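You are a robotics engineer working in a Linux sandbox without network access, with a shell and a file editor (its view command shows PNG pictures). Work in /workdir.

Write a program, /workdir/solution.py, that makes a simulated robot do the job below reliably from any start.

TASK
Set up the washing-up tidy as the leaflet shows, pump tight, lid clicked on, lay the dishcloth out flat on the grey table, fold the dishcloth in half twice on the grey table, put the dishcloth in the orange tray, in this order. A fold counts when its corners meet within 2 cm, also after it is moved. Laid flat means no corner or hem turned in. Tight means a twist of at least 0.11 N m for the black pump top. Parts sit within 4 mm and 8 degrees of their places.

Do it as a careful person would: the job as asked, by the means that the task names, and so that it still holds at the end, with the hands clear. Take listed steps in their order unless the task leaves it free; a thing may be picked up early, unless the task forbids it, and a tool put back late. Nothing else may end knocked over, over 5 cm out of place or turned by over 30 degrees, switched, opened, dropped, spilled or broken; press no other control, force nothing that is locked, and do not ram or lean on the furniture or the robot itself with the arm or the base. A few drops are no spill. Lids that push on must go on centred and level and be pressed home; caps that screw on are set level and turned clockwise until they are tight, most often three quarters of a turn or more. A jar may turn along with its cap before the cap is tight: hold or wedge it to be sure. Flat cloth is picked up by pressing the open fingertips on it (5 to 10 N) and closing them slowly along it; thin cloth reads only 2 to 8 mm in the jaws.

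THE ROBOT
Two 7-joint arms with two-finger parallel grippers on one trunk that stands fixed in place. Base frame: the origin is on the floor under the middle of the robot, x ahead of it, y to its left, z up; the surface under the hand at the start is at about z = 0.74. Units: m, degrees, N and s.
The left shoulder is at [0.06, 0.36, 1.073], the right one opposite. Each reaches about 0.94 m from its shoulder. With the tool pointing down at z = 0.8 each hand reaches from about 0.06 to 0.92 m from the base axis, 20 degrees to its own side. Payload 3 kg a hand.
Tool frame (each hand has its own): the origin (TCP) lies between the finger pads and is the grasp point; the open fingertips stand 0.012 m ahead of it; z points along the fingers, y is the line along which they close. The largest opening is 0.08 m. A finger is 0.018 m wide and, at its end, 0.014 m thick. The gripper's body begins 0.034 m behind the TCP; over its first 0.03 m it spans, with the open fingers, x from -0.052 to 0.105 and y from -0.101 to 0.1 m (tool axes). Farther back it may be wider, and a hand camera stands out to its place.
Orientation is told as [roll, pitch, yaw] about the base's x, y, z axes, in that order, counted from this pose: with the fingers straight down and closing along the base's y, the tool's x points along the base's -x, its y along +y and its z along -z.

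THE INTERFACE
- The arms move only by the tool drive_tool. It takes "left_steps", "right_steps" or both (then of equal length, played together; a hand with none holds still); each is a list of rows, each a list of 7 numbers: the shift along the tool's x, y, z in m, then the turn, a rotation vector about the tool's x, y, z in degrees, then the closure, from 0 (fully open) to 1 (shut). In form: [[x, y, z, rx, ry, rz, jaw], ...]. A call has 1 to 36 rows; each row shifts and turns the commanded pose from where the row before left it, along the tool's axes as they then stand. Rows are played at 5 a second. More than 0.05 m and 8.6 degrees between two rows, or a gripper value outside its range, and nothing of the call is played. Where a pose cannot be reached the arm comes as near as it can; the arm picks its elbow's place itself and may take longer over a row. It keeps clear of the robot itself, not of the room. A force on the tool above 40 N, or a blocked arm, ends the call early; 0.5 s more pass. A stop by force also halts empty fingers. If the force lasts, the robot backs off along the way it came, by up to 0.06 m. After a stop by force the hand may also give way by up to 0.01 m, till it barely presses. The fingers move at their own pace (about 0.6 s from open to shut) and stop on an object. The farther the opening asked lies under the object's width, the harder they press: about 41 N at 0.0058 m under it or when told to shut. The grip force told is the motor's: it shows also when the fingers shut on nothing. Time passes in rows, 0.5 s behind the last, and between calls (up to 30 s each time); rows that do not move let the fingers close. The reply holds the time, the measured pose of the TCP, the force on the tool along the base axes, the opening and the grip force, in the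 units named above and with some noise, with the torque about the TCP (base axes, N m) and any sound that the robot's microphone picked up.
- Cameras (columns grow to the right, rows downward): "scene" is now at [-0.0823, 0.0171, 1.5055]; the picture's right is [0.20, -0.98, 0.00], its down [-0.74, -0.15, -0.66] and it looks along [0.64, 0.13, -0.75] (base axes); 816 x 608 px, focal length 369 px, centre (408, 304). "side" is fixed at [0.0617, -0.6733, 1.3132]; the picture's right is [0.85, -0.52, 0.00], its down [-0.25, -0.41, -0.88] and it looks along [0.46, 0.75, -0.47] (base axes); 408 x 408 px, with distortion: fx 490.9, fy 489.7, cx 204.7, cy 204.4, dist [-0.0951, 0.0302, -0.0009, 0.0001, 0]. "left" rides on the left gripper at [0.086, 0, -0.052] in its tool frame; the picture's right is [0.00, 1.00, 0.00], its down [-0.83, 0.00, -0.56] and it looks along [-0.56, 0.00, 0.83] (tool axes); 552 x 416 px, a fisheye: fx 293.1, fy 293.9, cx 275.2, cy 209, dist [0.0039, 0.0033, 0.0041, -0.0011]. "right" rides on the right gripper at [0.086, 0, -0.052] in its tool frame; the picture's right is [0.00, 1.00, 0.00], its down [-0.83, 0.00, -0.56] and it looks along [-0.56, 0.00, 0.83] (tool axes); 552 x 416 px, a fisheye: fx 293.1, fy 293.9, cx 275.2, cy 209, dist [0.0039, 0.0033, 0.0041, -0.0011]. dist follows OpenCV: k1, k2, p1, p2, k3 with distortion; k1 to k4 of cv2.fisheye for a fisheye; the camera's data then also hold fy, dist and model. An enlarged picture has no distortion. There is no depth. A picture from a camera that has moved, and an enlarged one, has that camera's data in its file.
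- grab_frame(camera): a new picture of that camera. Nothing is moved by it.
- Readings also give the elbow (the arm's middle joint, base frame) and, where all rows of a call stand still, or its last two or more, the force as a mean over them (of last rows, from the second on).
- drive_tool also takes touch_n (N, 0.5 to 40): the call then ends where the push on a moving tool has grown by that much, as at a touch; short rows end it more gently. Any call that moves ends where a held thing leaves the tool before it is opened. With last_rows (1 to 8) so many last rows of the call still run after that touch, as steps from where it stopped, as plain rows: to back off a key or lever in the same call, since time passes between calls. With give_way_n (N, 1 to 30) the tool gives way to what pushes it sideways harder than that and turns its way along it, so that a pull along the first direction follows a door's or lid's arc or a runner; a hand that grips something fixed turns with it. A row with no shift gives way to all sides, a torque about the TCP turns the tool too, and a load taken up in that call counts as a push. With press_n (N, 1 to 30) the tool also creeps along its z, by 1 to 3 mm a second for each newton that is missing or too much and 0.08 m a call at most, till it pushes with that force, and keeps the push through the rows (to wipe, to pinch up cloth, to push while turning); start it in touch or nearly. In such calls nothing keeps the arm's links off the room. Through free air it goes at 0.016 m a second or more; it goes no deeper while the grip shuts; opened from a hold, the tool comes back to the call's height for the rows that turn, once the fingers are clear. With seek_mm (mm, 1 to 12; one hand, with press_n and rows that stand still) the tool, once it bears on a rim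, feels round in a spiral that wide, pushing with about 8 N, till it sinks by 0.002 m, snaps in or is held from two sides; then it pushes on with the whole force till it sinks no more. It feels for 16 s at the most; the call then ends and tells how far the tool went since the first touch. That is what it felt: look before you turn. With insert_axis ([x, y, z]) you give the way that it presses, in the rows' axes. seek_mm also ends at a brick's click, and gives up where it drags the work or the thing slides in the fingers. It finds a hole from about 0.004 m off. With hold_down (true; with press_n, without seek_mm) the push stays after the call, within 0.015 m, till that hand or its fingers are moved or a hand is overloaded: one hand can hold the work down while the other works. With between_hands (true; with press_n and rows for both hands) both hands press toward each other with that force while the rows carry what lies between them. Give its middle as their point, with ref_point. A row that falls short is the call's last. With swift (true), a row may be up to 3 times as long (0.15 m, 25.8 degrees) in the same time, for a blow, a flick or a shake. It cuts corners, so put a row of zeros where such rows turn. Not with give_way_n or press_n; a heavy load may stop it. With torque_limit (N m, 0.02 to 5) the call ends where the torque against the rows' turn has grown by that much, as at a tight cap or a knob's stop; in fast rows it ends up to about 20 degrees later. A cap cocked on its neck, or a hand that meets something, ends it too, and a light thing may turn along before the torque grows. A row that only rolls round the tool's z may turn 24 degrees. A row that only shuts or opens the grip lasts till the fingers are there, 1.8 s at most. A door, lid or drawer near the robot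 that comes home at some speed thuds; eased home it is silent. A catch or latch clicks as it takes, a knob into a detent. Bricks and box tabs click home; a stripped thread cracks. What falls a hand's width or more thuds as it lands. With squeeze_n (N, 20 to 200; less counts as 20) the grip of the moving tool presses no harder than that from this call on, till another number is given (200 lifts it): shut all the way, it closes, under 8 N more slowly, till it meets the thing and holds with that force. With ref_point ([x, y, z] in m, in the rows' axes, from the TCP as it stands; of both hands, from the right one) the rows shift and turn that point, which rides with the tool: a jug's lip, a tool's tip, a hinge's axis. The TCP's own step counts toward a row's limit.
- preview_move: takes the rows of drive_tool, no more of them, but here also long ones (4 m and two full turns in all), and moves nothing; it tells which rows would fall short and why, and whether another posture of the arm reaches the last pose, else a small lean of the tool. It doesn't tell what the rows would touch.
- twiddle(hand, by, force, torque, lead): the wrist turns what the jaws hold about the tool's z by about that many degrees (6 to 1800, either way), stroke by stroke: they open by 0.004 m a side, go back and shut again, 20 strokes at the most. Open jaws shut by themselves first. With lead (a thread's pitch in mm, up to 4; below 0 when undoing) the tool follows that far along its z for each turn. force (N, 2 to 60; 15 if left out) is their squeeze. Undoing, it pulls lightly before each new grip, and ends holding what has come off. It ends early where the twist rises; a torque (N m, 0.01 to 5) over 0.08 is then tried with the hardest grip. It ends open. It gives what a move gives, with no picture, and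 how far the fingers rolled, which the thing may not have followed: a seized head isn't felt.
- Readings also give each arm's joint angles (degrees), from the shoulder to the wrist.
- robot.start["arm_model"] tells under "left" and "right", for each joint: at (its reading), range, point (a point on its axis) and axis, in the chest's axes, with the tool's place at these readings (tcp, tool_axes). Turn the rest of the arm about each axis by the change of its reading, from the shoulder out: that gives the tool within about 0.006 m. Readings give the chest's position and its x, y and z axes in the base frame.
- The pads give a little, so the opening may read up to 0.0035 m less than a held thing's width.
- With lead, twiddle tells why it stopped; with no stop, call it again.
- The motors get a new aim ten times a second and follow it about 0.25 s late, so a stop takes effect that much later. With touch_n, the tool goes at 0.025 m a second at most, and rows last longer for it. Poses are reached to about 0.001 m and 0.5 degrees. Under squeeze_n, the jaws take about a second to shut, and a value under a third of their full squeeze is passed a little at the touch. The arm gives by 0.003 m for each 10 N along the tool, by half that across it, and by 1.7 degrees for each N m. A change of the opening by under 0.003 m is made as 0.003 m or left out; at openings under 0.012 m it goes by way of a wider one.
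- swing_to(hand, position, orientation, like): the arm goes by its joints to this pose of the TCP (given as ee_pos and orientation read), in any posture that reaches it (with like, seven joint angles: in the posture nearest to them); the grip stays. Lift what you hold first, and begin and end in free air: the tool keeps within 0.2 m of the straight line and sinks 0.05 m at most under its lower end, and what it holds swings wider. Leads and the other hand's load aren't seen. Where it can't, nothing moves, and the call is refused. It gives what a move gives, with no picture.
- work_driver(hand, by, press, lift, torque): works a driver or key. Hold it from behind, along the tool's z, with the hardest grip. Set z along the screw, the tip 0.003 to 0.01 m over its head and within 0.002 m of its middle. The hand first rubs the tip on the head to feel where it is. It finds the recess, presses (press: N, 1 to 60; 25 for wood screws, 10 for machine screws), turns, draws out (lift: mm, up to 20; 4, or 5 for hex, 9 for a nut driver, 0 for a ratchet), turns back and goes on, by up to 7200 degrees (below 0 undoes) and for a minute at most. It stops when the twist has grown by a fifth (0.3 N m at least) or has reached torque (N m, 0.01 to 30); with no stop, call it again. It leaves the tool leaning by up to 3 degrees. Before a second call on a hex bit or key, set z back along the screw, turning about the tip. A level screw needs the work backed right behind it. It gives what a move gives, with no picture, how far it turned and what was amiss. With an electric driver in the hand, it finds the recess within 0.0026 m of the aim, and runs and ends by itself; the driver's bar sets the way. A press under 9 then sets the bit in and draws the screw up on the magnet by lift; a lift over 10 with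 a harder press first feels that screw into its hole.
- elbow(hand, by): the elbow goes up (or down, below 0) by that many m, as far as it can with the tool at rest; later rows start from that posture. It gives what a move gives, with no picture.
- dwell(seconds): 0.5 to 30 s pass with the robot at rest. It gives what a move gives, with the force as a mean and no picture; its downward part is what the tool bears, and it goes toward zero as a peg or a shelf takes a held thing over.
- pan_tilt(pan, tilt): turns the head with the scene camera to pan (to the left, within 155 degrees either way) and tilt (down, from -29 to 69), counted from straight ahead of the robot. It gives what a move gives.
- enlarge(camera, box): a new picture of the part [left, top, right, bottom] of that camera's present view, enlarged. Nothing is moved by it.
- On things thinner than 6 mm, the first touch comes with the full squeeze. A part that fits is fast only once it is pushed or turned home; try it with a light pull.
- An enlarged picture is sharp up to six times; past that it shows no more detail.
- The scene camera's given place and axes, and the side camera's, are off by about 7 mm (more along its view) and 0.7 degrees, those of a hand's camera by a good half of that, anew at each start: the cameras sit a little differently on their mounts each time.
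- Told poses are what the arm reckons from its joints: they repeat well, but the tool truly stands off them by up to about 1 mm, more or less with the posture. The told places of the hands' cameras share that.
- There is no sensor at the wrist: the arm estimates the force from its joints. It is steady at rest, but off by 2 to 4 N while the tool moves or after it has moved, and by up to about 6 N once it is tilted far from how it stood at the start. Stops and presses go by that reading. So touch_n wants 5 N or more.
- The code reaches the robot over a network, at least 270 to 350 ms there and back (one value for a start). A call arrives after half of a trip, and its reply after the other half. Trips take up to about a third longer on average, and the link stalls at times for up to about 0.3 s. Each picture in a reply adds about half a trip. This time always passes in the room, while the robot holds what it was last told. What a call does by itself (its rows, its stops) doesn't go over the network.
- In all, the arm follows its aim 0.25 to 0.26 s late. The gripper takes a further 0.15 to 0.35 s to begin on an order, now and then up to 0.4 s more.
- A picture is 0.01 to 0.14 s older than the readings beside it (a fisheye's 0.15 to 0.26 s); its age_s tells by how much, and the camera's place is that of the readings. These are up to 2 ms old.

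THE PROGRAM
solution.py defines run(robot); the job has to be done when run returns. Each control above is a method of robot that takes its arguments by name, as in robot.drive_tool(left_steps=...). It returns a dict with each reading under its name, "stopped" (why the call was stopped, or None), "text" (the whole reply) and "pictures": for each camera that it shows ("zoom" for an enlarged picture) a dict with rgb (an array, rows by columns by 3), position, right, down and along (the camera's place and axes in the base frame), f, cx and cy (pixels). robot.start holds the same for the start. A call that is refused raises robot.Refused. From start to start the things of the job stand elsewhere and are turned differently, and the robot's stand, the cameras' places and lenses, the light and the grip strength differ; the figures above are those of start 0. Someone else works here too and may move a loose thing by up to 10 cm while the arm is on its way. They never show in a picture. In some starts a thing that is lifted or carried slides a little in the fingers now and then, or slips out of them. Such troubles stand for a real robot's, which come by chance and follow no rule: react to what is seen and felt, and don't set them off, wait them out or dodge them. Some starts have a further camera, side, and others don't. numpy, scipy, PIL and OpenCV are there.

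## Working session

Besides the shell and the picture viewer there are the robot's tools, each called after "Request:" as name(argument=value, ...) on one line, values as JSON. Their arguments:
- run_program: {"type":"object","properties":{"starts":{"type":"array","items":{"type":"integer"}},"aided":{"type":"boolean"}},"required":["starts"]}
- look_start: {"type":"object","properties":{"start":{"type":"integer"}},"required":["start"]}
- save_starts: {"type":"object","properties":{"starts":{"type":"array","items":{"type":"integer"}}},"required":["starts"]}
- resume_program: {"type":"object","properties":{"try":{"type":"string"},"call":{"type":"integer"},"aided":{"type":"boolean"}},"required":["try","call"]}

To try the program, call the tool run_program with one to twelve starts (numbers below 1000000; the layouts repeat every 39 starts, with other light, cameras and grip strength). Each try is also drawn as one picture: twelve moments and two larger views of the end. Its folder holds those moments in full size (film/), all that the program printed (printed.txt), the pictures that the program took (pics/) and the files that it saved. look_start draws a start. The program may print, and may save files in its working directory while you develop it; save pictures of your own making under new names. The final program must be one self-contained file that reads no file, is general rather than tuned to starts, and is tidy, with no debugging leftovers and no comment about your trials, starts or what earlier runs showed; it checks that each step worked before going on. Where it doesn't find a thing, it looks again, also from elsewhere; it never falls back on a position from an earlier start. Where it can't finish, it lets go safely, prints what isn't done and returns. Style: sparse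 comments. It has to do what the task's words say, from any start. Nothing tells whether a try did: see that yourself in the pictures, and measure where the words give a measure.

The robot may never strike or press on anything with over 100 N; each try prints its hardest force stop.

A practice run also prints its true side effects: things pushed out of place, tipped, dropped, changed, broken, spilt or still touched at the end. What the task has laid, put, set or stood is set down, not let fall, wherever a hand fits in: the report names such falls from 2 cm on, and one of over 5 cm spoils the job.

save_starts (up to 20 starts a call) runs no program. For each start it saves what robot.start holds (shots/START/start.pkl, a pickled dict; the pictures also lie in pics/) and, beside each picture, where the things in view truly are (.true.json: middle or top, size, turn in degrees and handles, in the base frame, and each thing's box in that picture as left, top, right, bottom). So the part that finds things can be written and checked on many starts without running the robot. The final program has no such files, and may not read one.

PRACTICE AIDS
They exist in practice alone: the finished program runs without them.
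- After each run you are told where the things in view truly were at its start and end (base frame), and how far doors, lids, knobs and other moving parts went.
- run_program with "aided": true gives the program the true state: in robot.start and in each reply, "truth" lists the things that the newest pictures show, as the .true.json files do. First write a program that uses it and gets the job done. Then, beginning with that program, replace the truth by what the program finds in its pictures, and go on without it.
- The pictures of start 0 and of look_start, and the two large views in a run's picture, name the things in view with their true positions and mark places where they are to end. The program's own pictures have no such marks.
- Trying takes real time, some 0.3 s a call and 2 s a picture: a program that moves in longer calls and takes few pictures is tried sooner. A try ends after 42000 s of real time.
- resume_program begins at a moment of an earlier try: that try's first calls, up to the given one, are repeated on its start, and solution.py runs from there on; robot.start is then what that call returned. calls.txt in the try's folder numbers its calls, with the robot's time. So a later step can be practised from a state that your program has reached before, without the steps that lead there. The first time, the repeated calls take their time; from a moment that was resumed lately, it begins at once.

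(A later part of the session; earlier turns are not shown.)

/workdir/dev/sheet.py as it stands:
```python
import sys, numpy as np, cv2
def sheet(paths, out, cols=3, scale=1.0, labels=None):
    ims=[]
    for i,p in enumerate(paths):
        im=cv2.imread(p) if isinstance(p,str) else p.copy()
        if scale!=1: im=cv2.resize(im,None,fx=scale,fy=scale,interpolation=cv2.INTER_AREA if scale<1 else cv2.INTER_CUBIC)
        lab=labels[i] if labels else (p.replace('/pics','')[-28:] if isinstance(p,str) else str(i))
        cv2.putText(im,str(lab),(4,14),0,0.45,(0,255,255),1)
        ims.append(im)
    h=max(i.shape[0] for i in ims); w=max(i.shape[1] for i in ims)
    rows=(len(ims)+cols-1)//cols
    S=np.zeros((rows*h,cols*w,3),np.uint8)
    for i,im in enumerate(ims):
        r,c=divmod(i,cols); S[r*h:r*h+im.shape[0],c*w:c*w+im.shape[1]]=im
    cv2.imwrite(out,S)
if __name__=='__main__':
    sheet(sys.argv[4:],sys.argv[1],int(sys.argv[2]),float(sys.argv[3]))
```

```bash
cd /workdir; cat > solution.py <<'E'
import numpy as np, cv2
def proj(p,X):
    d=np.array(X)-p['position']
    return p['cx']+p['f']*d@p['right']/(d@p['along']), p['cy']+p['f']*d@p['down']/(d@p['along'])
def run(robot):
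    s=robot.start
    p=s['pictures']['scene']
    b=[300,85,465,230]
    r=robot.enlarge(camera='scene',box=b)
    print(r['text'], {k:(v if k!='rgb' else v.shape) for k,v in r['pictures']['zoom'].items()})
    print(r.keys())
    r=robot.enlarge(camera='scene',box=[220,200,460,360])
    r=robot.enlarge(camera='left',box=[130,80,400,330])
    print(r['text'], {k:(v if k!='rgb' else v.shape) for k,v in r['pictures']['zoom'].items()})
    r=robot.drive_tool(left_steps=[[0,-0.02,-0.005,0,0,0,0]]*8)
    r=robot.drive_tool(left_steps=[[0,0,0,0,-5,0,0]]*8)
    print(r['text'], r.keys(), r['pictures'].keys())
    r=robot.grab_frame(camera='left')
    print(r['text'], r.keys(), r['pictures'].keys())
    r=robot.enlarge(camera='left',box=[130,80,420,330])
    r=robot.enlarge(camera='left',box=[130,80,280,200])
    r=robot.enlarge(camera='left',box=[270,80,420,200])
    r=robot.enlarge(camera='left',box=[130,190,280,310])
    r=robot.enlarge(camera='left',box=[270,190,420,310])
    r=robot.preview_move(left_steps=[[0,0,0.3,0,0,0,0],[0,0,0.5,0,0,0,0]])
    print(r)
E
```

```text
(no output)
```

Request:
run_program(starts=[3])

```text
start 3: the program ran to its end; ended at 10 s after 12 calls; force stops 0; side effects: none; picture: runs/003_start3/film.png
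truly, at the start (base frame, m): tidy base middle [0.598, 0.44, 0.751], turned -4.0 degrees; brown soap bottle middle [0.401, 0.389, 0.789], turned -25.0 degrees; brush dish middle [0.36, 0.129, 0.754], turned 49.0 degrees; steel tin middle [0.612, 0.201, 0.777], turned -81.0 degrees; round pot brush middle [0.424, 0.495, 0.772], turned -159.0 degrees; black pump top middle [0.602, 0.292, 0.754], turned -131.0 degrees; wooden tin lid middle [0.448, 0.202, 0.748], turned 20.0 degrees; dishcloth middle [0.54, 0.022, 0.759], its own corners [[0.514, 0.025, 0.741], [0.48, -0.049, 0.75], [0.543, -0.064, 0.743], [0.619, 0.145, 0.741]], 29% lying open; grey table top [0.648, 0.09, 0.74], turned -90.0 degrees; tray top [0.506, -0.174, 0.744], turned -80.0 degrees; pump block middle [0.511, 0.35, 0.768], turned -91.0 degrees; orange tray middle [0.506, -0.174, 0.751], turned -80.0 degrees; tidy leaflet middle [0.84, 0.24, 0.873], turned -90.0 degrees
truly, at the end (base frame, m): tidy base middle [0.598, 0.44, 0.751], turned -4.0 degrees; brown soap bottle middle [0.401, 0.389, 0.789], turned -25.0 degrees; brush dish middle [0.36, 0.129, 0.754], turned 49.0 degrees; steel tin middle [0.612, 0.201, 0.777], turned -81.0 degrees; round pot brush middle [0.424, 0.495, 0.772], turned -159.0 degrees; black pump top middle [0.602, 0.292, 0.754], turned -131.0 degrees; wooden tin lid middle [0.448, 0.202, 0.748], turned 20.0 degrees; dishcloth middle [0.54, 0.022, 0.759], its own corners [[0.514, 0.025, 0.741], [0.48, -0.049, 0.75], [0.543, -0.064, 0.743], [0.619, 0.145, 0.741]], 29% lying open; grey table top [0.648, 0.09, 0.74], turned -90.0 degrees; tray top [0.506, -0.174, 0.744], turned -80.0 degrees; pump block middle [0.511, 0.35, 0.768], turned -91.0 degrees; orange tray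 middle [0.506, -0.174, 0.751], turned -80.0 degrees; tidy leaflet middle [0.84, 0.24, 0.873], turned -90.0 degrees
4.19 times; it has an f, cx and cy of its own {'position': array([-0.0865,  0.0139,  1.4992]), 'right': array([ 0.1764, -0.9843,  0.    ]), 'down': array([-0.7893, -0.1414, -0.5975]), 'along': array([ 0.5882,  0.1054, -0.8018]), 'f': 1631.4, 'cx': 514.9, 'cy': 918.3, 'age_s': 0.109, 'rgb': (608, 816, 3)}
dict_keys(['stopped', 'text', '4.19 times; it has an f, cx and cy of its own', 'pictures'])
1.76 times; it has an f, cx and cy of its own {'position': array([0.3131, 0.3973, 1.0348]), 'right': array([ 3.5e-03,  1.0e+00, -6.0e-04]), 'down': array([ 0.8276, -0.0026,  0.5614]), 'along': array([ 0.5614, -0.0024, -0.8276]), 'f': 517.0, 'cx': 300.1, 'cy': 285.2, 'age_s': 0.192, 'rgb': (552, 552, 3)}
t: 6.7
left_ee_pos: [0.3993, 0.2375, 1.0223]
left_orientation: [0.3, -40.0, -0.3]
left_ft_force: [0.3, -0.1, -0.2]
left_ft_torque: [0.14, 0.05, 0.01]
left_finger_gap: 0.08
left_grasp_force: 0.1
left_joint angles: [-14.1, -57.8, 61.2, 173.7, 71.4, 21.7, -18.8]
left_elbow: [-0.161, 0.2299, 1.275]
right_ee_pos: [0.5827, -0.0412, 1.0055]
right_orientation: [0.0, 0.0, 0.0]
right_ft_force: [0.1, -1.0, 0.7]
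right_ft_torque: [-0.19, -0.1, -0.11]
right_finger_gap: 0.08
right_grasp_force: 0.0
right_joint angles: [27.0, 14.7, 4.7, 109.3, -1.4, 56.2, 32.3]
right_elbow: [0.199, -0.2821, 1.3578]
left joints allow a turn about the tool's z of: [190.0, -140.0]
chest position: [0.0, 0.0002, 1.0731]
chest axes: [[1.0, 0.0001, 0.0], [-0.0001, 1.0, 0.0], [0.0, 0.0, 1.0]]
head pan, tilt: [10.2, 53.3] dict_keys(['stopped', 'text', 't', 'left_ee_pos', 'left_orientation', 'left_ft_force', 'left_ft_torque', 'left_finger_gap', 'left_grasp_force', 'left_joint angles', 'left_elbow', 'right_ee_pos', 'right_orientation', 'right_ft_force', 'right_ft_torque', 'right_finger_gap', 'right_grasp_force', 'right_joint angles', 'right_elbow', "left joints allow a turn about the tool's z of", 'chest position', 'chest axes', 'head pan, tilt', 'pictures']) dict_keys([])
taken dict_keys(['stopped', 'text', 'taken', 'pictures']) dict_keys(['left'])
{'stopped': None, 'text': 'left hand would fall short: row 2 (row 2: joint 2, 3 at its end (1 is at the shoulder); short by 0.194 m and 0.0 degrees; no clear posture reaches the last pose from here)', 'left hand would fall short': 'row 2 (row 2: joint 2, 3 at its end (1 is at the shoulder); short by 0.194 m and 0.0 degrees; no clear posture reaches the last pose from here)', 'pictures': {}}
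```

```bash
cd /workdir; ls runs/*; ls runs/003*/pics; cat runs/003*/calls.txt
```

```text
runs/002_start3:
film
film.png
pics
printed.txt
solution.py

runs/003_start3:
calls.txt
film
film.png
pics
printed.txt
solution.py
000_left.json
000_left.png
000_right.json
000_right.png
000_scene.json
000_scene.png
000_side.json
000_side.png
001_zoom.json
001_zoom.png
002_zoom.json
002_zoom.png
003_zoom.json
003_zoom.png
007_left.json
007_left.png
008_zoom.json
008_zoom.png
009_zoom.json
009_zoom.png
010_zoom.json
010_zoom.png
011_zoom.json
011_zoom.png
012_zoom.json
012_zoom.png
1 0.2 s enlarge
2 0.8 s enlarge
3 1.3 s enlarge
4 4.0 s drive_tool
5 6.7 s drive_tool
6 7.0 s grab_frame
7 7.5 s enlarge
8 8.0 s enlarge
9 8.5 s enlarge
10 9.0 s enlarge
11 9.5 s enlarge
12 10.1 s preview_move
```

View /workdir/runs/003_start3/pics/001_zoom.png

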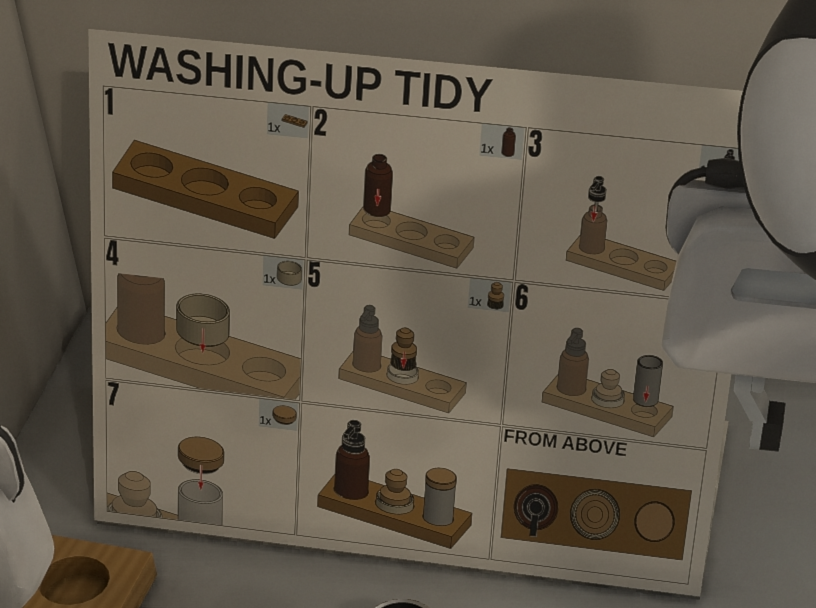

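View /workdir/runs/003_start3/pics/002_zoom.png

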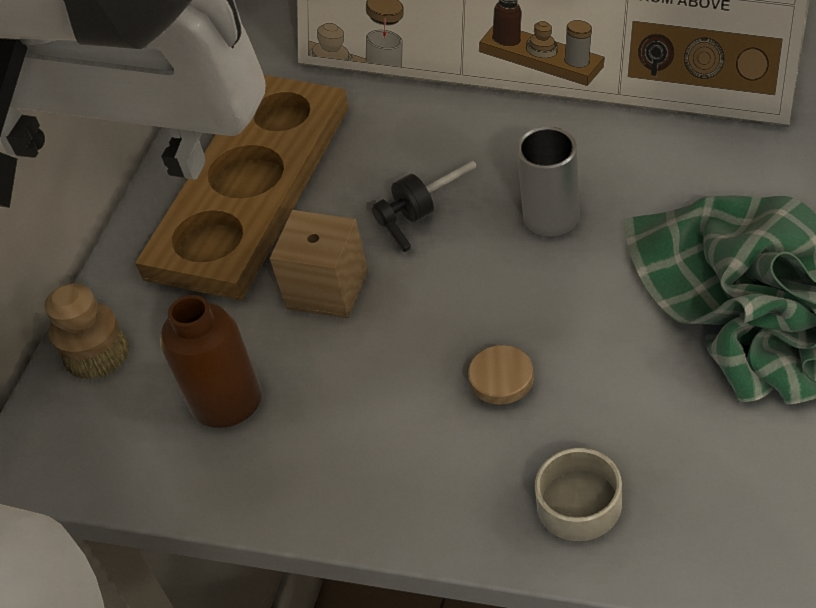

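```bash
cd /workdir; python3 dev/sheet.py dev/v/a.png 3 1 runs/003_start3/pics/{003,008,009,010,011,012}_zoom.png
```

```text
(no output)
```

View /workdir/dev/v/a.png

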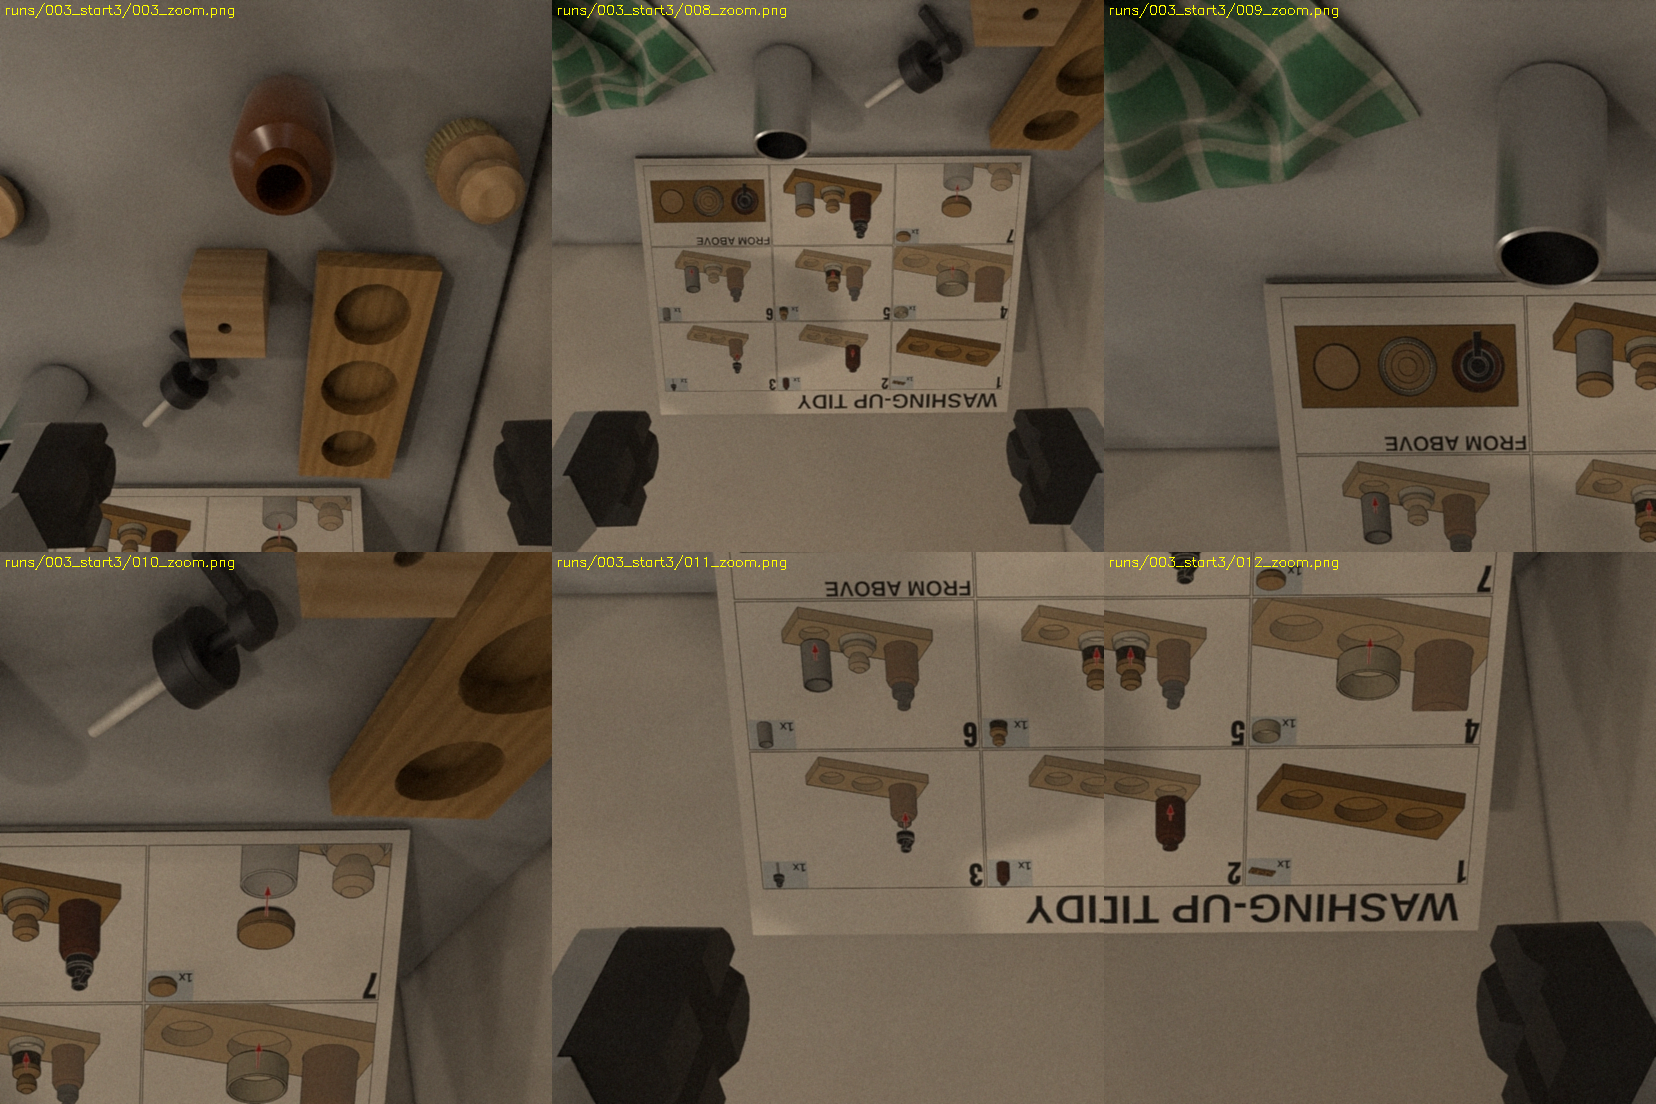

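```bash
cd /workdir; cat > dev/lib0.py <<'E'
import numpy as np, cv2, time, pickle
from scipy.spatial.transform import Rotation as Rot
R0=np.diag([-1.,1,-1])
def ori(roll=0,pitch=0,yaw=0): return Rot.from_euler('xyz',[roll,pitch,yaw],degrees=True).as_matrix()@R0
def rv(v): return Rot.from_rotvec(v,degrees=True).as_matrix()
def logR(R): return Rot.from_matrix(R).as_rotvec(degrees=True)
A=np.array
def proj(p,X):
    d=np.array(X)-p['position']
    return A([p['cx']+p['f']*d@p['right']/(d@p['along']), p['cy']+p['f']*d@p['down']/(d@p['along'])])
class Bot:
    def __init__(s,robot):
        s.r=robot; s.st=dict(robot.start); s.jaw={h:0. if s.st[h+'_finger_gap']>0.075 else (1. if s.st[h+'_grasp_force']>5 else 1-s.st[h+'_finger_gap']/0.08) for h in('left','right')}
        s.truth={}; s.take(robot.start); s.t0=time.time(); s.scene=robot.start.get('pictures',{}).get('scene')
    def take(s,r):
        s.st.update({k:v for k,v in r.items() if k!='pictures'})
        for t in r.get('truth',[]) or []: s.truth[t['name']]=t
        return r
    def pose(s,h): return A(s.st[h+'_ee_pos']),ori(*s.st[h+'_orientation'])
    def rows(s,h,way,n):
        p,R=s.pose(h); j=s.jaw[h]; out=[]
        for (q,Q,k),m in zip(way,n):
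            q=p if q is None else A(q,float); Q=R if Q is None else Q; k=j if k is None else k
            w=logR(R.T@Q)/m; d=(q-p)/m
            for i in range(m):
                out.append([*map(float,R.T@d),*map(float,w),float(j+(k-j)*(i+1)/m)]); R=R@rv(w)
            p,j=q,k
        s.jaw[h]=j
        return out
    def go(s,step=0.04,turn=8,n=None,left=None,right=None,say=True,**kw):
        ways={h:w for h,w in(('left',left),('right',right)) if w}
        L=len(next(iter(ways.values()))); cnt=[1]*L
        for h,w in ways.items():
            p,R=s.pose(h)
            for i,(q,Q,k) in enumerate(w):
                q=p if q is None else A(q,float); Q=R if Q is None else Q
                cnt[i]=max(cnt[i],int(np.ceil(np.linalg.norm(q-p)/step)),int(np.ceil(np.linalg.norm(logR(R.T@Q))/turn)))
                p,R=q,Q
        if n: cnt=[max(a,b) for a,b in zip(cnt,n if hasattr(n,'__len__') else [n]*L)]
        rows={h+'_steps':s.rows(h,w,cnt) for h,w in ways.items()}
        for i in range(0,sum(cnt),36):
            r=s.take(s.r.drive_tool(**{k:v[i:i+36] for k,v in rows.items()},**kw))
            if say: s.say(r,ways)
            if r['stopped']: break
        return r
    def say(s,r,hs):
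        known=('stopped','text','t','chest position','chest axes','head pan, tilt','pictures','truth')
        extra={k:v for k,v in r.items() if k not in known and not k.startswith(('left','right'))}
        print('t %.1f (%.0fs)'%(r['t'],time.time()-s.t0),*[(h[0],r[h+'_ee_pos'],r[h+'_orientation'],'F',r[h+'_ft_force'],'T',r[h+'_ft_torque'],'gap',r[h+'_finger_gap'],r[h+'_grasp_force']) for h in hs],r['stopped'] or '',extra or '')
    def zoom(s,X,rad,cam='scene'):
        if s.scene is None: s.scene=s.r.grab_frame(camera='scene')['pictures']['scene']
        p=s.scene; c=proj(p,X); k=p['f']*rad/((A(X)-p['position'])@p['along'])
        r=s.take(s.r.enlarge(camera='scene',box=[int(max(0,c[0]-k*1.34)),int(max(0,c[1]-k)),int(min(816,c[0]+k*1.34)),int(min(608,c[1]+k))]))
        return r['pictures']['zoom']
    def grab(s,cam): return s.take(s.r.grab_frame(camera=cam))['pictures'][cam]
    def cloth(s):
        c=s.truth['dishcloth']; print('   cloth',c['own_corners'],c['lies_open'],c['top_z'],{k:v for k,v in c.items() if k not in('own_corners','lies_open','top_z','name','centre','corners')}); return A(c['own_corners'])
E
cat > solution.py <<'E'
import sys; sys.path.insert(0,'/workdir/dev')
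from lib0 import *
def run(robot):
    b=Bot(robot)
    import os; print(os.getcwd(), os.cpu_count())
    C=b.cloth()
    b.go(right=[([0.45,-0.25,1.05],None,None)])
    b.zoom([0.654,0.066,0.75],0.15)
    c=C[2]
    b.go(right=[([c[0]-0.01,c[1]+0.02,0.85],ori(),0.5)])
    b.grab('right')
    b.go(right=[([c[0]-0.01,c[1]+0.02,0.765],ori(),0.5)])
    b.go(right=[([c[0]-0.01,c[1]+0.02,0.74],ori(),0.5)],step=0.004,touch_n=6)
    b.grab('right')
    b.go(right=[(None,None,1)],n=8,press_n=7)
    b.grab('right')
    b.go(right=[([c[0]-0.01,c[1]+0.02,0.9],ori(),1),([0.55,0.05,1.2],ori(),1)])
    b.zoom([0.55,0.05,1.0],0.28); b.cloth()
    b.grab('side'); b.grab('right'); b.grab('left')
    b.go(right=[(None,ori(0,0,90),1)])
    b.zoom([0.55,0.05,1.0],0.28); b.cloth()
    b.grab('side')
E
```

```text
(no output)
```

Request:
run_program(starts=[0], aided=true)

```text
start 0: the program ran to its end; ended at 25 s after 17 calls; force stops 0; side effects: none; picture: runs/004_start0/film.png
truly, at the start (base frame, m): tidy base middle [0.737, 0.398, 0.751], turned 91.0 degrees; brown soap bottle middle [0.527, 0.503, 0.789], turned 24.0 degrees; brush dish middle [0.478, 0.295, 0.754], turned 95.0 degrees; steel tin middle [0.61, 0.525, 0.777], turned -11.0 degrees; round pot brush middle [0.485, 0.383, 0.772], turned 107.0 degrees; black pump top middle [0.606, 0.327, 0.754], turned -64.0 degrees; wooden tin lid middle [0.639, 0.242, 0.748], turned -25.0 degrees; dishcloth middle [0.654, 0.066, 0.756], its own corners [[0.624, 0.073, 0.741], [0.607, 0.003, 0.748], [0.685, -0.021, 0.741], [0.691, 0.191, 0.741]], 28% lying open; grey table top [0.748, 0.14, 0.74], turned -90.0 degrees; tray top [0.556, -0.181, 0.744], turned -96.0 degrees; pump block middle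 [0.589, 0.422, 0.768], turned -72.0 degrees; orange tray middle [0.556, -0.181, 0.751], turned -96.0 degrees
truly, at the end (base frame, m): tidy base middle [0.737, 0.398, 0.751], turned 91.0 degrees; brown soap bottle middle [0.527, 0.503, 0.789], turned 24.0 degrees; brush dish middle [0.478, 0.295, 0.754], turned 95.0 degrees; steel tin middle [0.61, 0.525, 0.777], turned -11.0 degrees; round pot brush middle [0.485, 0.383, 0.772], turned 107.0 degrees; black pump top middle [0.606, 0.327, 0.754], turned -64.0 degrees; wooden tin lid middle [0.639, 0.242, 0.748], turned -25.0 degrees; dishcloth middle [0.651, 0.051, 0.752], its own corners [[0.62, 0.067, 0.741], [0.59, -0.008, 0.766], [0.696, -0.05, 0.741], [0.695, 0.178, 0.741]], 31% lying open; grey table top [0.748, 0.14, 0.74], turned -90.0 degrees; tray top [0.556, -0.181, 0.744], turned -96.0 degrees; pump block middle [0.589, 0.422, 0.768], turned -72.0 degrees
/workdir/runs/004_start0 2
   cloth [[0.624, 0.073, 0.741], [0.607, 0.003, 0.748], [0.685, -0.021, 0.741], [0.691, 0.191, 0.741]] 0.28 0.805 {}
t 2.1 (5s) ('r', [0.4493, -0.2502, 1.0496], [0.2, -0.1, 0.0], 'F', [0.8, -0.6, -1.0], 'T', [0.07, -0.1, 0.19], 'gap', 0.08, 0.1)  
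t 5.5 (13s) ('r', [0.6747, -0.0011, 0.849], [-0.1, 0.4, -0.2], 'F', [0.2, -0.3, 0.4], 'T', [-0.01, -0.18, 0.09], 'gap', 0.04, 0.1)  
t 7.5 (23s) ('r', [0.6763, -0.0014, 0.7659], [0.1, -0.2, 0.3], 'F', [1.2, -1.5, 0.3], 'T', [0.13, -0.12, -0.07], 'gap', 0.04, 0.0)  
t 9.3 (40s) ('r', [0.6757, -0.0006, 0.7582], [0.2, -0.1, 0.2], 'F', [1.4, -1.0, 1.9], 'T', [0.17, 0.08, 0.06], 'gap', 0.04, 0.9) stopped in row 5 (right hand): the force on the tool changed by as much as was asked; the commanded pose now lies on the row's line, as far along as the tool got {'stopped in row 5 (right hand)': "the force on the tool changed by as much as was asked; the commanded pose now lies on the row's line, as far along as the tool got"}
t 14.1 (95s) ('r', [0.6766, -0.0004, 0.7568], [0.0, -0.5, 0.1], 'F', [1.0, 0.6, 6.6], 'T', [0.16, 0.03, 0.12], 'gap', 0.0, 31.5)  
t 18.3 (115s) ('r', [0.551, 0.0509, 1.1959], [-0.1, 0.2, 0.1], 'F', [0.9, 0.1, -0.8], 'T', [-0.03, 0.01, 0.01], 'gap', 0.0, 31.7)  
   cloth [[0.62, 0.067, 0.741], [0.59, -0.008, 0.766], [0.696, -0.05, 0.741], [0.695, 0.178, 0.741]] 0.31 0.795 {}
t 23.8 (132s) ('r', [0.5509, 0.051, 1.1959], [0.2, 0.1, 89.9], 'F', [0.7, -1.6, 0.6], 'T', [0.07, -0.08, 0.32], 'gap', 0.0, 32.0)  
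   cloth [[0.62, 0.067, 0.741], [0.59, -0.008, 0.766], [0.696, -0.05, 0.741], [0.695, 0.178, 0.741]] 0.31 0.795 {}
```

```bash
cd /workdir; ls runs/004*/pics | grep png
```

```text
000_left.png
000_right.png
000_scene.png
000_side.png
002_zoom.png
005_right.png
008_right.png
011_right.png
013_zoom.png
014_side.png
016_right.png
017_left.png
019_zoom.png
021_side.png
```

```bash
cd /workdir; python3 dev/sheet.py dev/v/a.png 3 0.8 runs/004_start0/pics/{002_zoom,005_right,008_right,011_right,016_right,014_side}.png; cat runs/004_start0/calls.txt
```

```text
1 2.1 s drive_tool
2 2.5 s enlarge
3 5.5 s drive_tool
4 5.9 s grab_frame
5 7.5 s drive_tool
6 9.3 s drive_tool
7 9.7 s grab_frame
8 14.1 s drive_tool
9 14.6 s grab_frame
10 18.3 s drive_tool
11 18.6 s enlarge
12 19.2 s grab_frame
13 19.8 s grab_frame
14 20.4 s grab_frame
15 23.8 s drive_tool
16 24.2 s enlarge
17 24.8 s grab_frame
```

View /workdir/dev/v/a.png

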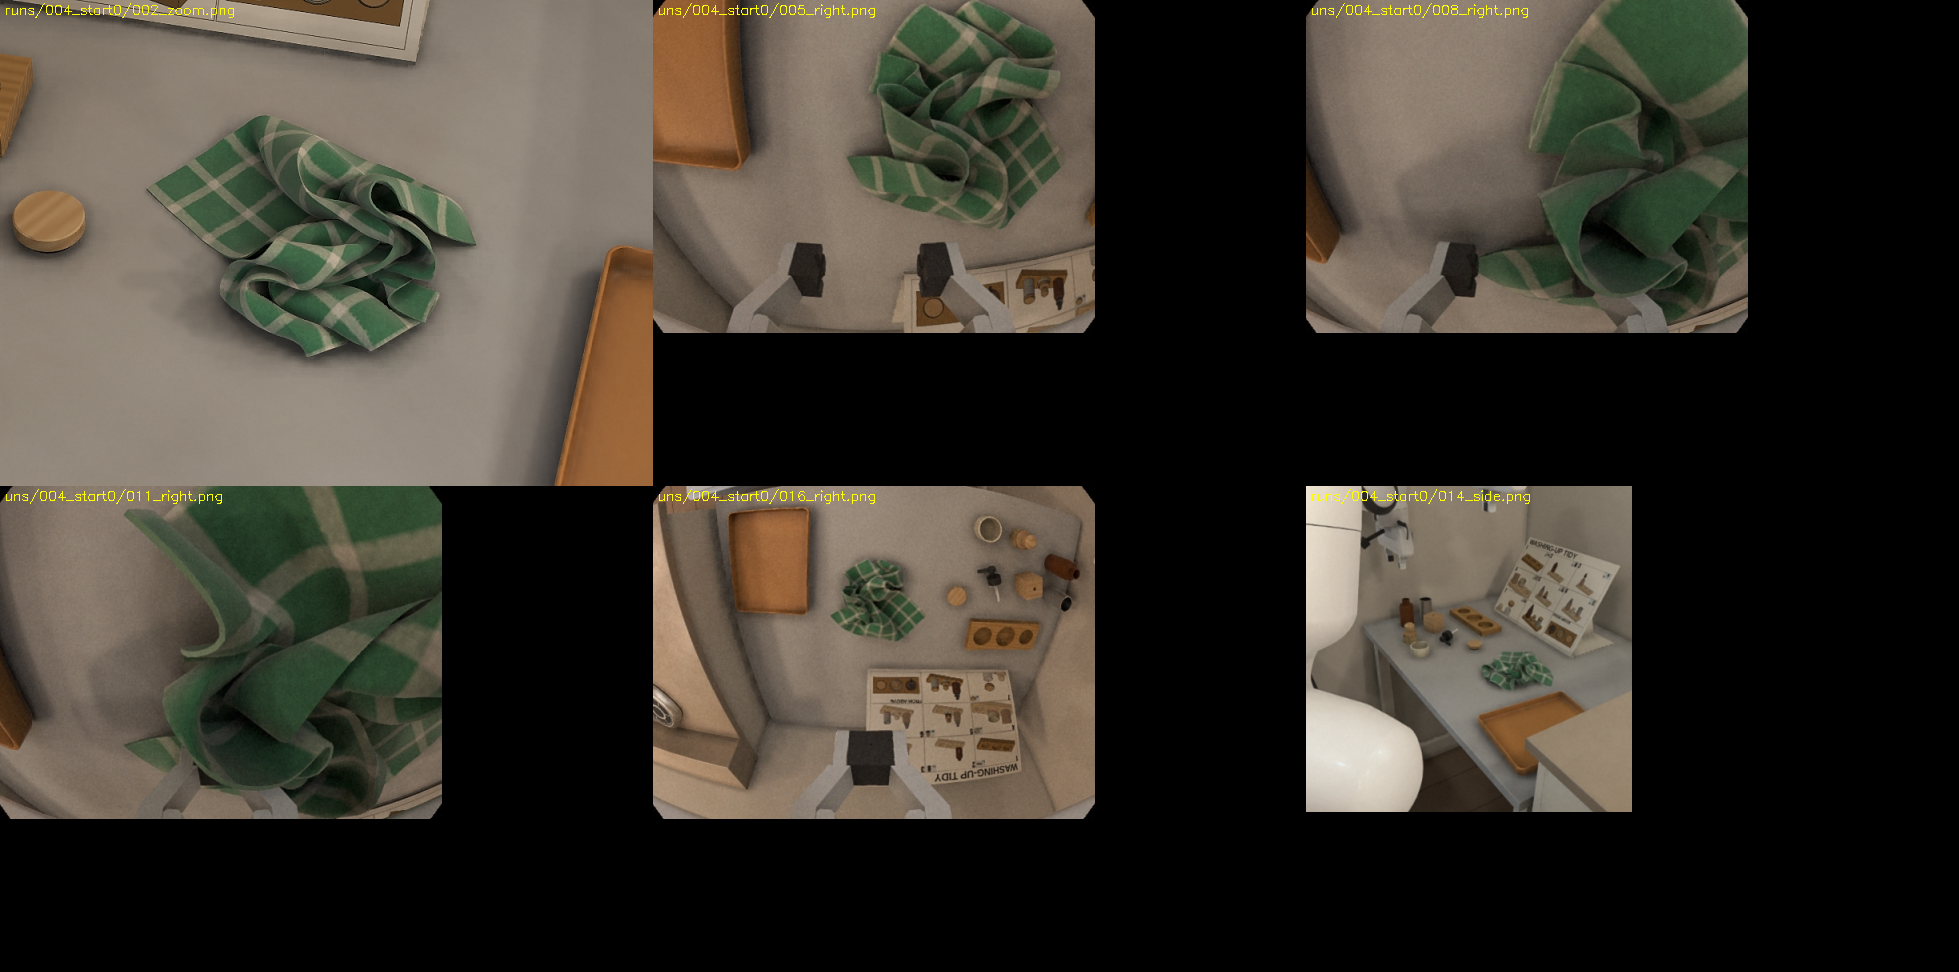

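View /workdir/runs/004_start0/film.png

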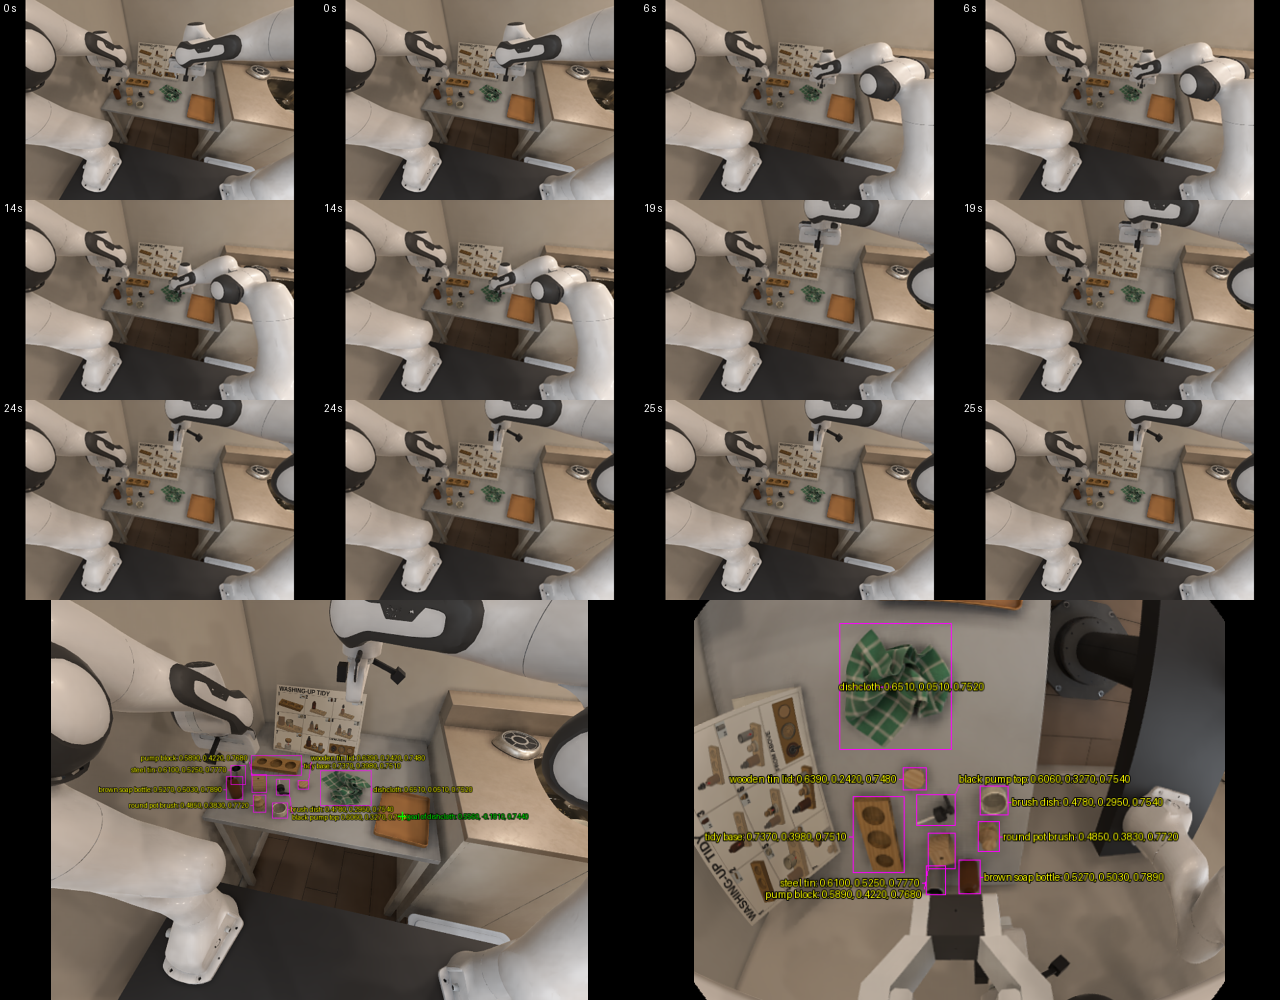

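```bash
cd /workdir; cat > solution.py <<'E'
import sys; sys.path.insert(0,'/workdir/dev')
from lib0 import *
def run(robot):
    b=Bot(robot)
    import os; S=int(os.getcwd().split('start')[-1]); print(time.strftime('%H:%M:%S'))
    C=b.cloth()
    if S==0:
        c=C[3]+A([-0.008,-0.04,0]); R=ori(0,0,0); j=0.4
    elif S==1:
        c=A(b.truth['dishcloth']['centre']); R=ori(); j=0.2
    else:
        c=A(b.truth['dishcloth']['centre']); R=ori(); j=0.2
    if S==0: b.go(left=[([0.4,0.45,1.05],None,None)])
    b.go(right=[([c[0],c[1],0.85],R,j)])
    b.grab('right')
    b.go(right=[([c[0],c[1],0.765],R,j)])
    if S!=2:
        b.go(right=[([c[0],c[1],0.74],R,j)],step=0.004,touch_n=6)
        b.grab('right')
        b.go(right=[(None,None,1)],n=8,press_n=7)
    else:
        b.go(right=[(None,None,1)],n=1)
    b.grab('right')
    b.go(right=[([c[0],c[1],0.9],R,1),([0.55,0.05,1.12],R,1)])
    b.zoom([0.55,0.05,0.95],0.25); b.cloth()
    b.grab('side'); b.grab('right')
    print(time.strftime('%H:%M:%S'))
E
```

```text
(no output)
```

Request:
run_program(starts=[0,1,2], aided=true)

```text
start 0: the program ran to its end; ended at 18 s after 12 calls; force stops 0; side effects: none; picture: runs/005_start0/film.png
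truly, at the start (base frame, m): tidy base middle [0.737, 0.398, 0.751], turned 91.0 degrees; brown soap bottle middle [0.527, 0.503, 0.789], turned 24.0 degrees; brush dish middle [0.478, 0.295, 0.754], turned 95.0 degrees; steel tin middle [0.61, 0.525, 0.777], turned -11.0 degrees; round pot brush middle [0.485, 0.383, 0.772], turned 107.0 degrees; black pump top middle [0.606, 0.327, 0.754], turned -64.0 degrees; wooden tin lid middle [0.639, 0.242, 0.748], turned -25.0 degrees; dishcloth middle [0.654, 0.066, 0.756], its own corners [[0.624, 0.073, 0.741], [0.607, 0.003, 0.748], [0.685, -0.021, 0.741], [0.691, 0.191, 0.741]], 28% lying open; grey table top [0.748, 0.14, 0.74], turned -90.0 degrees; tray top [0.556, -0.181, 0.744], turned -96.0 degrees; pump block middle [0.589, 0.422, 0.768], turned -72.0 degrees; orange tray middle [0.556, -0.181, 0.751], turned -96.0 degrees
truly, at the end (base frame, m): tidy base middle [0.737, 0.398, 0.751], turned 91.0 degrees; brown soap bottle middle [0.527, 0.503, 0.789], turned 24.0 degrees; brush dish middle [0.478, 0.295, 0.754], turned 95.0 degrees; steel tin middle [0.61, 0.525, 0.777], turned -11.0 degrees; round pot brush middle [0.485, 0.383, 0.772], turned 107.0 degrees; black pump top middle [0.606, 0.327, 0.754], turned -64.0 degrees; wooden tin lid middle [0.639, 0.242, 0.748], turned -25.0 degrees; dishcloth middle [0.654, 0.066, 0.756], its own corners [[0.624, 0.073, 0.741], [0.607, 0.003, 0.748], [0.685, -0.021, 0.741], [0.691, 0.191, 0.741]], 28% lying open; grey table top [0.748, 0.14, 0.74], turned -90.0 degrees; tray top [0.556, -0.181, 0.744], turned -96.0 degrees; pump block middle [0.589, 0.422, 0.768], turned -72.0 degrees; orange tray middle [0.556, -0.181, 0.751], turned -96.0 degrees
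00:38:49
   cloth [[0.624, 0.073, 0.741], [0.607, 0.003, 0.748], [0.685, -0.021, 0.741], [0.691, 0.191, 0.741]] 0.28 0.805 {}
t 1.4 (4s) ('l', [0.4007, 0.4495, 1.0497], [0.0, -0.1, 0.0], 'F', [-0.4, -0.5, -2.4], 'T', [0.03, -0.1, -0.02], 'gap', 0.08, 0.0)  
t 4.2 (10s) ('r', [0.6826, 0.1512, 0.8498], [-0.2, 0.3, 0.0], 'F', [0.4, -1.9, -1.3], 'T', [0.15, -0.1, 0.07], 'gap', 0.0481, 0.1)  
t 6.5 (17s) ('r', [0.6817, 0.1502, 0.7845], [0.4, -0.3, 0.0], 'F', [-0.7, -1.5, -0.9], 'T', [0.12, -0.09, 0.32], 'gap', 0.0481, 0.1)  
t 8.1 (21s) ('r', [0.681, 0.1483, 0.7736], [0.3, -0.3, 0.0], 'F', [0.5, -1.3, 0.8], 'T', [0.14, 0.04, 0.21], 'gap', 0.0481, 0.0)  
t 11.6 (29s) ('r', [0.6802, 0.1484, 0.7689], [0.3, -0.3, 0.0], 'F', [0.8, -1.5, 0.0], 'T', [0.0, 0.0, 0.23], 'gap', 0.0, 31.7)  
t 16.1 (40s) ('r', [0.5507, 0.0517, 1.1186], [-0.1, -0.2, 0.0], 'F', [0.8, -2.9, 0.1], 'T', [0.31, -0.16, 0.22], 'gap', 0.0, 31.8)  
   cloth [[0.624, 0.073, 0.741], [0.607, 0.003, 0.748], [0.685, -0.021, 0.741], [0.691, 0.191, 0.741]] 0.28 0.805 {}
00:39:36

start 1: the program ran to its end; ended at 15 s after 11 calls; force stops 0; side effects: st cloth is still touched; picture: runs/005_start1/film.png
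truly, at the start (base frame, m): tidy base middle [0.639, 0.334, 0.751], turned -78.0 degrees; brown soap bottle middle [0.508, 0.442, 0.789], turned -70.0 degrees; brush dish middle [0.359, 0.332, 0.754], turned -24.0 degrees; steel tin middle [0.584, 0.497, 0.777], turned -160.0 degrees; round pot brush middle [0.335, 0.472, 0.772], turned 103.0 degrees; black pump top middle [0.469, 0.185, 0.754], turned 125.0 degrees; wooden tin lid middle [0.37, 0.124, 0.748], turned 59.0 degrees; dishcloth middle [0.548, 0.036, 0.758], its own corners [[0.511, 0.053, 0.741], [0.495, -0.03, 0.761], [0.538, -0.049, 0.741], [0.661, 0.138, 0.741]], 30% lying open; grey table top [0.648, 0.09, 0.74], turned -90.0 degrees; tray top [0.573, -0.156, 0.744], turned -101.0 degrees; pump block middle [0.507, 0.358, 0.768], turned -121.0 degrees; orange tray middle [0.573, -0.156, 0.751], turned -101.0 degrees
truly, at the end (base frame, m): tidy base middle [0.639, 0.334, 0.751], turned -78.0 degrees; brown soap bottle middle [0.508, 0.442, 0.789], turned -70.0 degrees; brush dish middle [0.359, 0.332, 0.754], turned -24.0 degrees; steel tin middle [0.584, 0.497, 0.777], turned -160.0 degrees; round pot brush middle [0.335, 0.472, 0.772], turned 103.0 degrees; black pump top middle [0.469, 0.185, 0.754], turned 125.0 degrees; wooden tin lid middle [0.37, 0.124, 0.748], turned 59.0 degrees; dishcloth middle [0.539, 0.056, 1.087], its own corners [[0.501, 0.115, 1.033], [0.487, 0.038, 1.051], [0.509, 0.03, 1.039], [0.586, 0.068, 0.974]], 13% lying open; grey table top [0.648, 0.09, 0.74], turned -90.0 degrees; tray top [0.573, -0.156, 0.744], turned -101.0 degrees; pump block middle [0.507, 0.358, 0.768], turned -121.0 degrees; orange tray middle [0.573, -0.156, 0.751], turned -101.0 degrees
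00:38:50
   cloth [[0.511, 0.053, 0.741], [0.495, -0.03, 0.761], [0.538, -0.049, 0.741], [0.661, 0.138, 0.741]] 0.3 0.812 {}
t 2.0 (4s) ('r', [0.5488, 0.0361, 0.8502], [0.0, 0.0, -0.1], 'F', [1.5, -1.2, 1.1], 'T', [0.24, 0.06, 0.12], 'gap', 0.0639, 0.1)  
t 4.0 (15s) ('r', [0.5473, 0.037, 0.7645], [-0.1, 0.0, -0.1], 'F', [0.4, 1.7, 1.0], 'T', [0.12, 0.02, 0.23], 'gap', 0.0639, 0.1)  
t 5.8 (31s) ('r', [0.5472, 0.0364, 0.7573], [-0.1, -0.1, -0.1], 'F', [-0.7, 2.1, 2.6], 'T', [0.0, -0.04, 0.21], 'gap', 0.0639, 0.1) stopped in row 5 (right hand): the force on the tool changed by as much as was asked; the commanded pose now lies on the row's line, as far along as the tool got {'stopped in row 5 (right hand)': "the force on the tool changed by as much as was asked; the commanded pose now lies on the row's line, as far along as the tool got"}
t 9.8 (70s) ('r', [0.549, 0.0364, 0.7582], [0.3, -0.2, -0.1], 'F', [-0.2, 2.1, 3.2], 'T', [0.03, -0.11, 0.26], 'gap', 0.0141, 5.6) stopped in row 6 (right hand): the held thing left the tool; the commanded pose is now the measured one {'stopped in row 6 (right hand)': 'the held thing left the tool; the commanded pose is now the measured one'}
t 13.2 (117s) ('r', [0.5482, 0.0495, 1.1188], [0.2, -0.1, -0.2], 'F', [0.7, 0.6, -0.1], 'T', [0.02, 0.0, 0.0], 'gap', 0.0063, 26.9)  
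   cloth [[0.501, 0.117, 1.034], [0.487, 0.038, 1.051], [0.509, 0.031, 1.039], [0.586, 0.069, 0.974]] 0.13 1.149 {}
00:41:10

start 2: the program ran to its end; ended at 15 s after 9 calls; force stops 0; side effects: st cloth is still touched; picture: runs/005_start2/film.png
truly, at the start (base frame, m): tidy base middle [0.664, 0.339, 0.751], turned -96.0 degrees; brown soap bottle middle [0.444, 0.458, 0.789], turned 160.0 degrees; brush dish middle [0.369, 0.359, 0.754], turned -142.0 degrees; steel tin middle [0.556, 0.473, 0.777], turned -24.0 degrees; round pot brush middle [0.386, 0.167, 0.772], turned -106.0 degrees; black pump top middle [0.487, 0.263, 0.754], turned -42.0 degrees; wooden tin lid middle [0.337, 0.253, 0.748], turned -122.0 degrees; dishcloth middle [0.565, 0.037, 0.757], its own corners [[0.536, 0.033, 0.741], [0.512, -0.031, 0.762], [0.579, -0.066, 0.741], [0.676, 0.149, 0.741]], 35% lying open; grey table top [0.648, 0.09, 0.74], turned -90.0 degrees; tray top [0.625, -0.176, 0.744], turned -104.0 degrees; pump block middle [0.536, 0.373, 0.768], turned -77.0 degrees; orange tray middle [0.625, -0.176, 0.751], turned -104.0 degrees; tidy leaflet middle [0.871, 0.286, 0.873], turned -86.0 degrees
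truly, at the end (base frame, m): tidy base middle [0.664, 0.339, 0.751], turned -96.0 degrees; brown soap bottle middle [0.444, 0.458, 0.789], turned 160.0 degrees; brush dish middle [0.369, 0.359, 0.754], turned -142.0 degrees; steel tin middle [0.556, 0.473, 0.777], turned -24.0 degrees; round pot brush middle [0.386, 0.167, 0.772], turned -106.0 degrees; black pump top middle [0.487, 0.263, 0.754], turned -42.0 degrees; wooden tin lid middle [0.337, 0.253, 0.748], turned -122.0 degrees; dishcloth middle [0.548, 0.045, 1.058], its own corners [[0.519, 0.078, 0.935], [0.52, -0.022, 1.096], [0.564, 0.048, 0.964], [0.6, 0.078, 0.959]], 13% lying open; grey table top [0.648, 0.09, 0.74], turned -90.0 degrees; tray top [0.625, -0.176, 0.744], turned -104.0 degrees; pump block middle [0.536, 0.373, 0.768], turned -77.0 degrees; orange tray middle [0.625, -0.176, 0.751], turned -104.0 degrees; tidy leaflet middle [0.871, 0.286, 0.873], turned -86.0 degrees
00:38:49
   cloth [[0.536, 0.033, 0.741], [0.512, -0.031, 0.762], [0.579, -0.066, 0.741], [0.676, 0.149, 0.741]] 0.35 0.797 {}
t 2.8 (8s) ('r', [0.5648, 0.0368, 0.8498], [0.2, -0.1, 0.2], 'F', [0.3, -2.0, 1.1], 'T', [0.16, -0.02, -0.14], 'gap', 0.0629, 0.1)  
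t 4.7 (16s) ('r', [0.5647, 0.0367, 0.765], [-0.4, 0.0, -0.3], 'F', [0.4, -1.1, 1.1], 'T', [0.16, 0.03, -0.17], 'gap', 0.0629, 0.1)  
t 10.6 (61s) ('r', [0.5645, 0.0364, 0.7651], [-0.4, 0.0, -0.3], 'F', [0.3, -1.3, 1.7], 'T', [0.18, 0.07, -0.19], 'gap', 0.0048, 10.8)  
t 13.9 (100s) ('r', [0.5511, 0.0491, 1.1204], [0.2, 0.0, 0.2], 'F', [1.8, -0.4, -1.0], 'T', [0.0, 0.16, -0.19], 'gap', 0.0043, 9.5)  
   cloth [[0.519, 0.077, 0.935], [0.52, -0.022, 1.096], [0.564, 0.048, 0.964], [0.603, 0.08, 0.96]] 0.14 1.145 {}
00:40:49
```

```bash
cd /workdir; ls runs; python3 dev/sheet.py dev/v/a.png 4 0.6 $(for d in runs/00[567]*; do ls $d/pics/*png | grep -v /000_ | tail -5 | head -4; done)
```

```text
002_start3
003_start3
004_start0
005_start0
005_start1
005_start2
```

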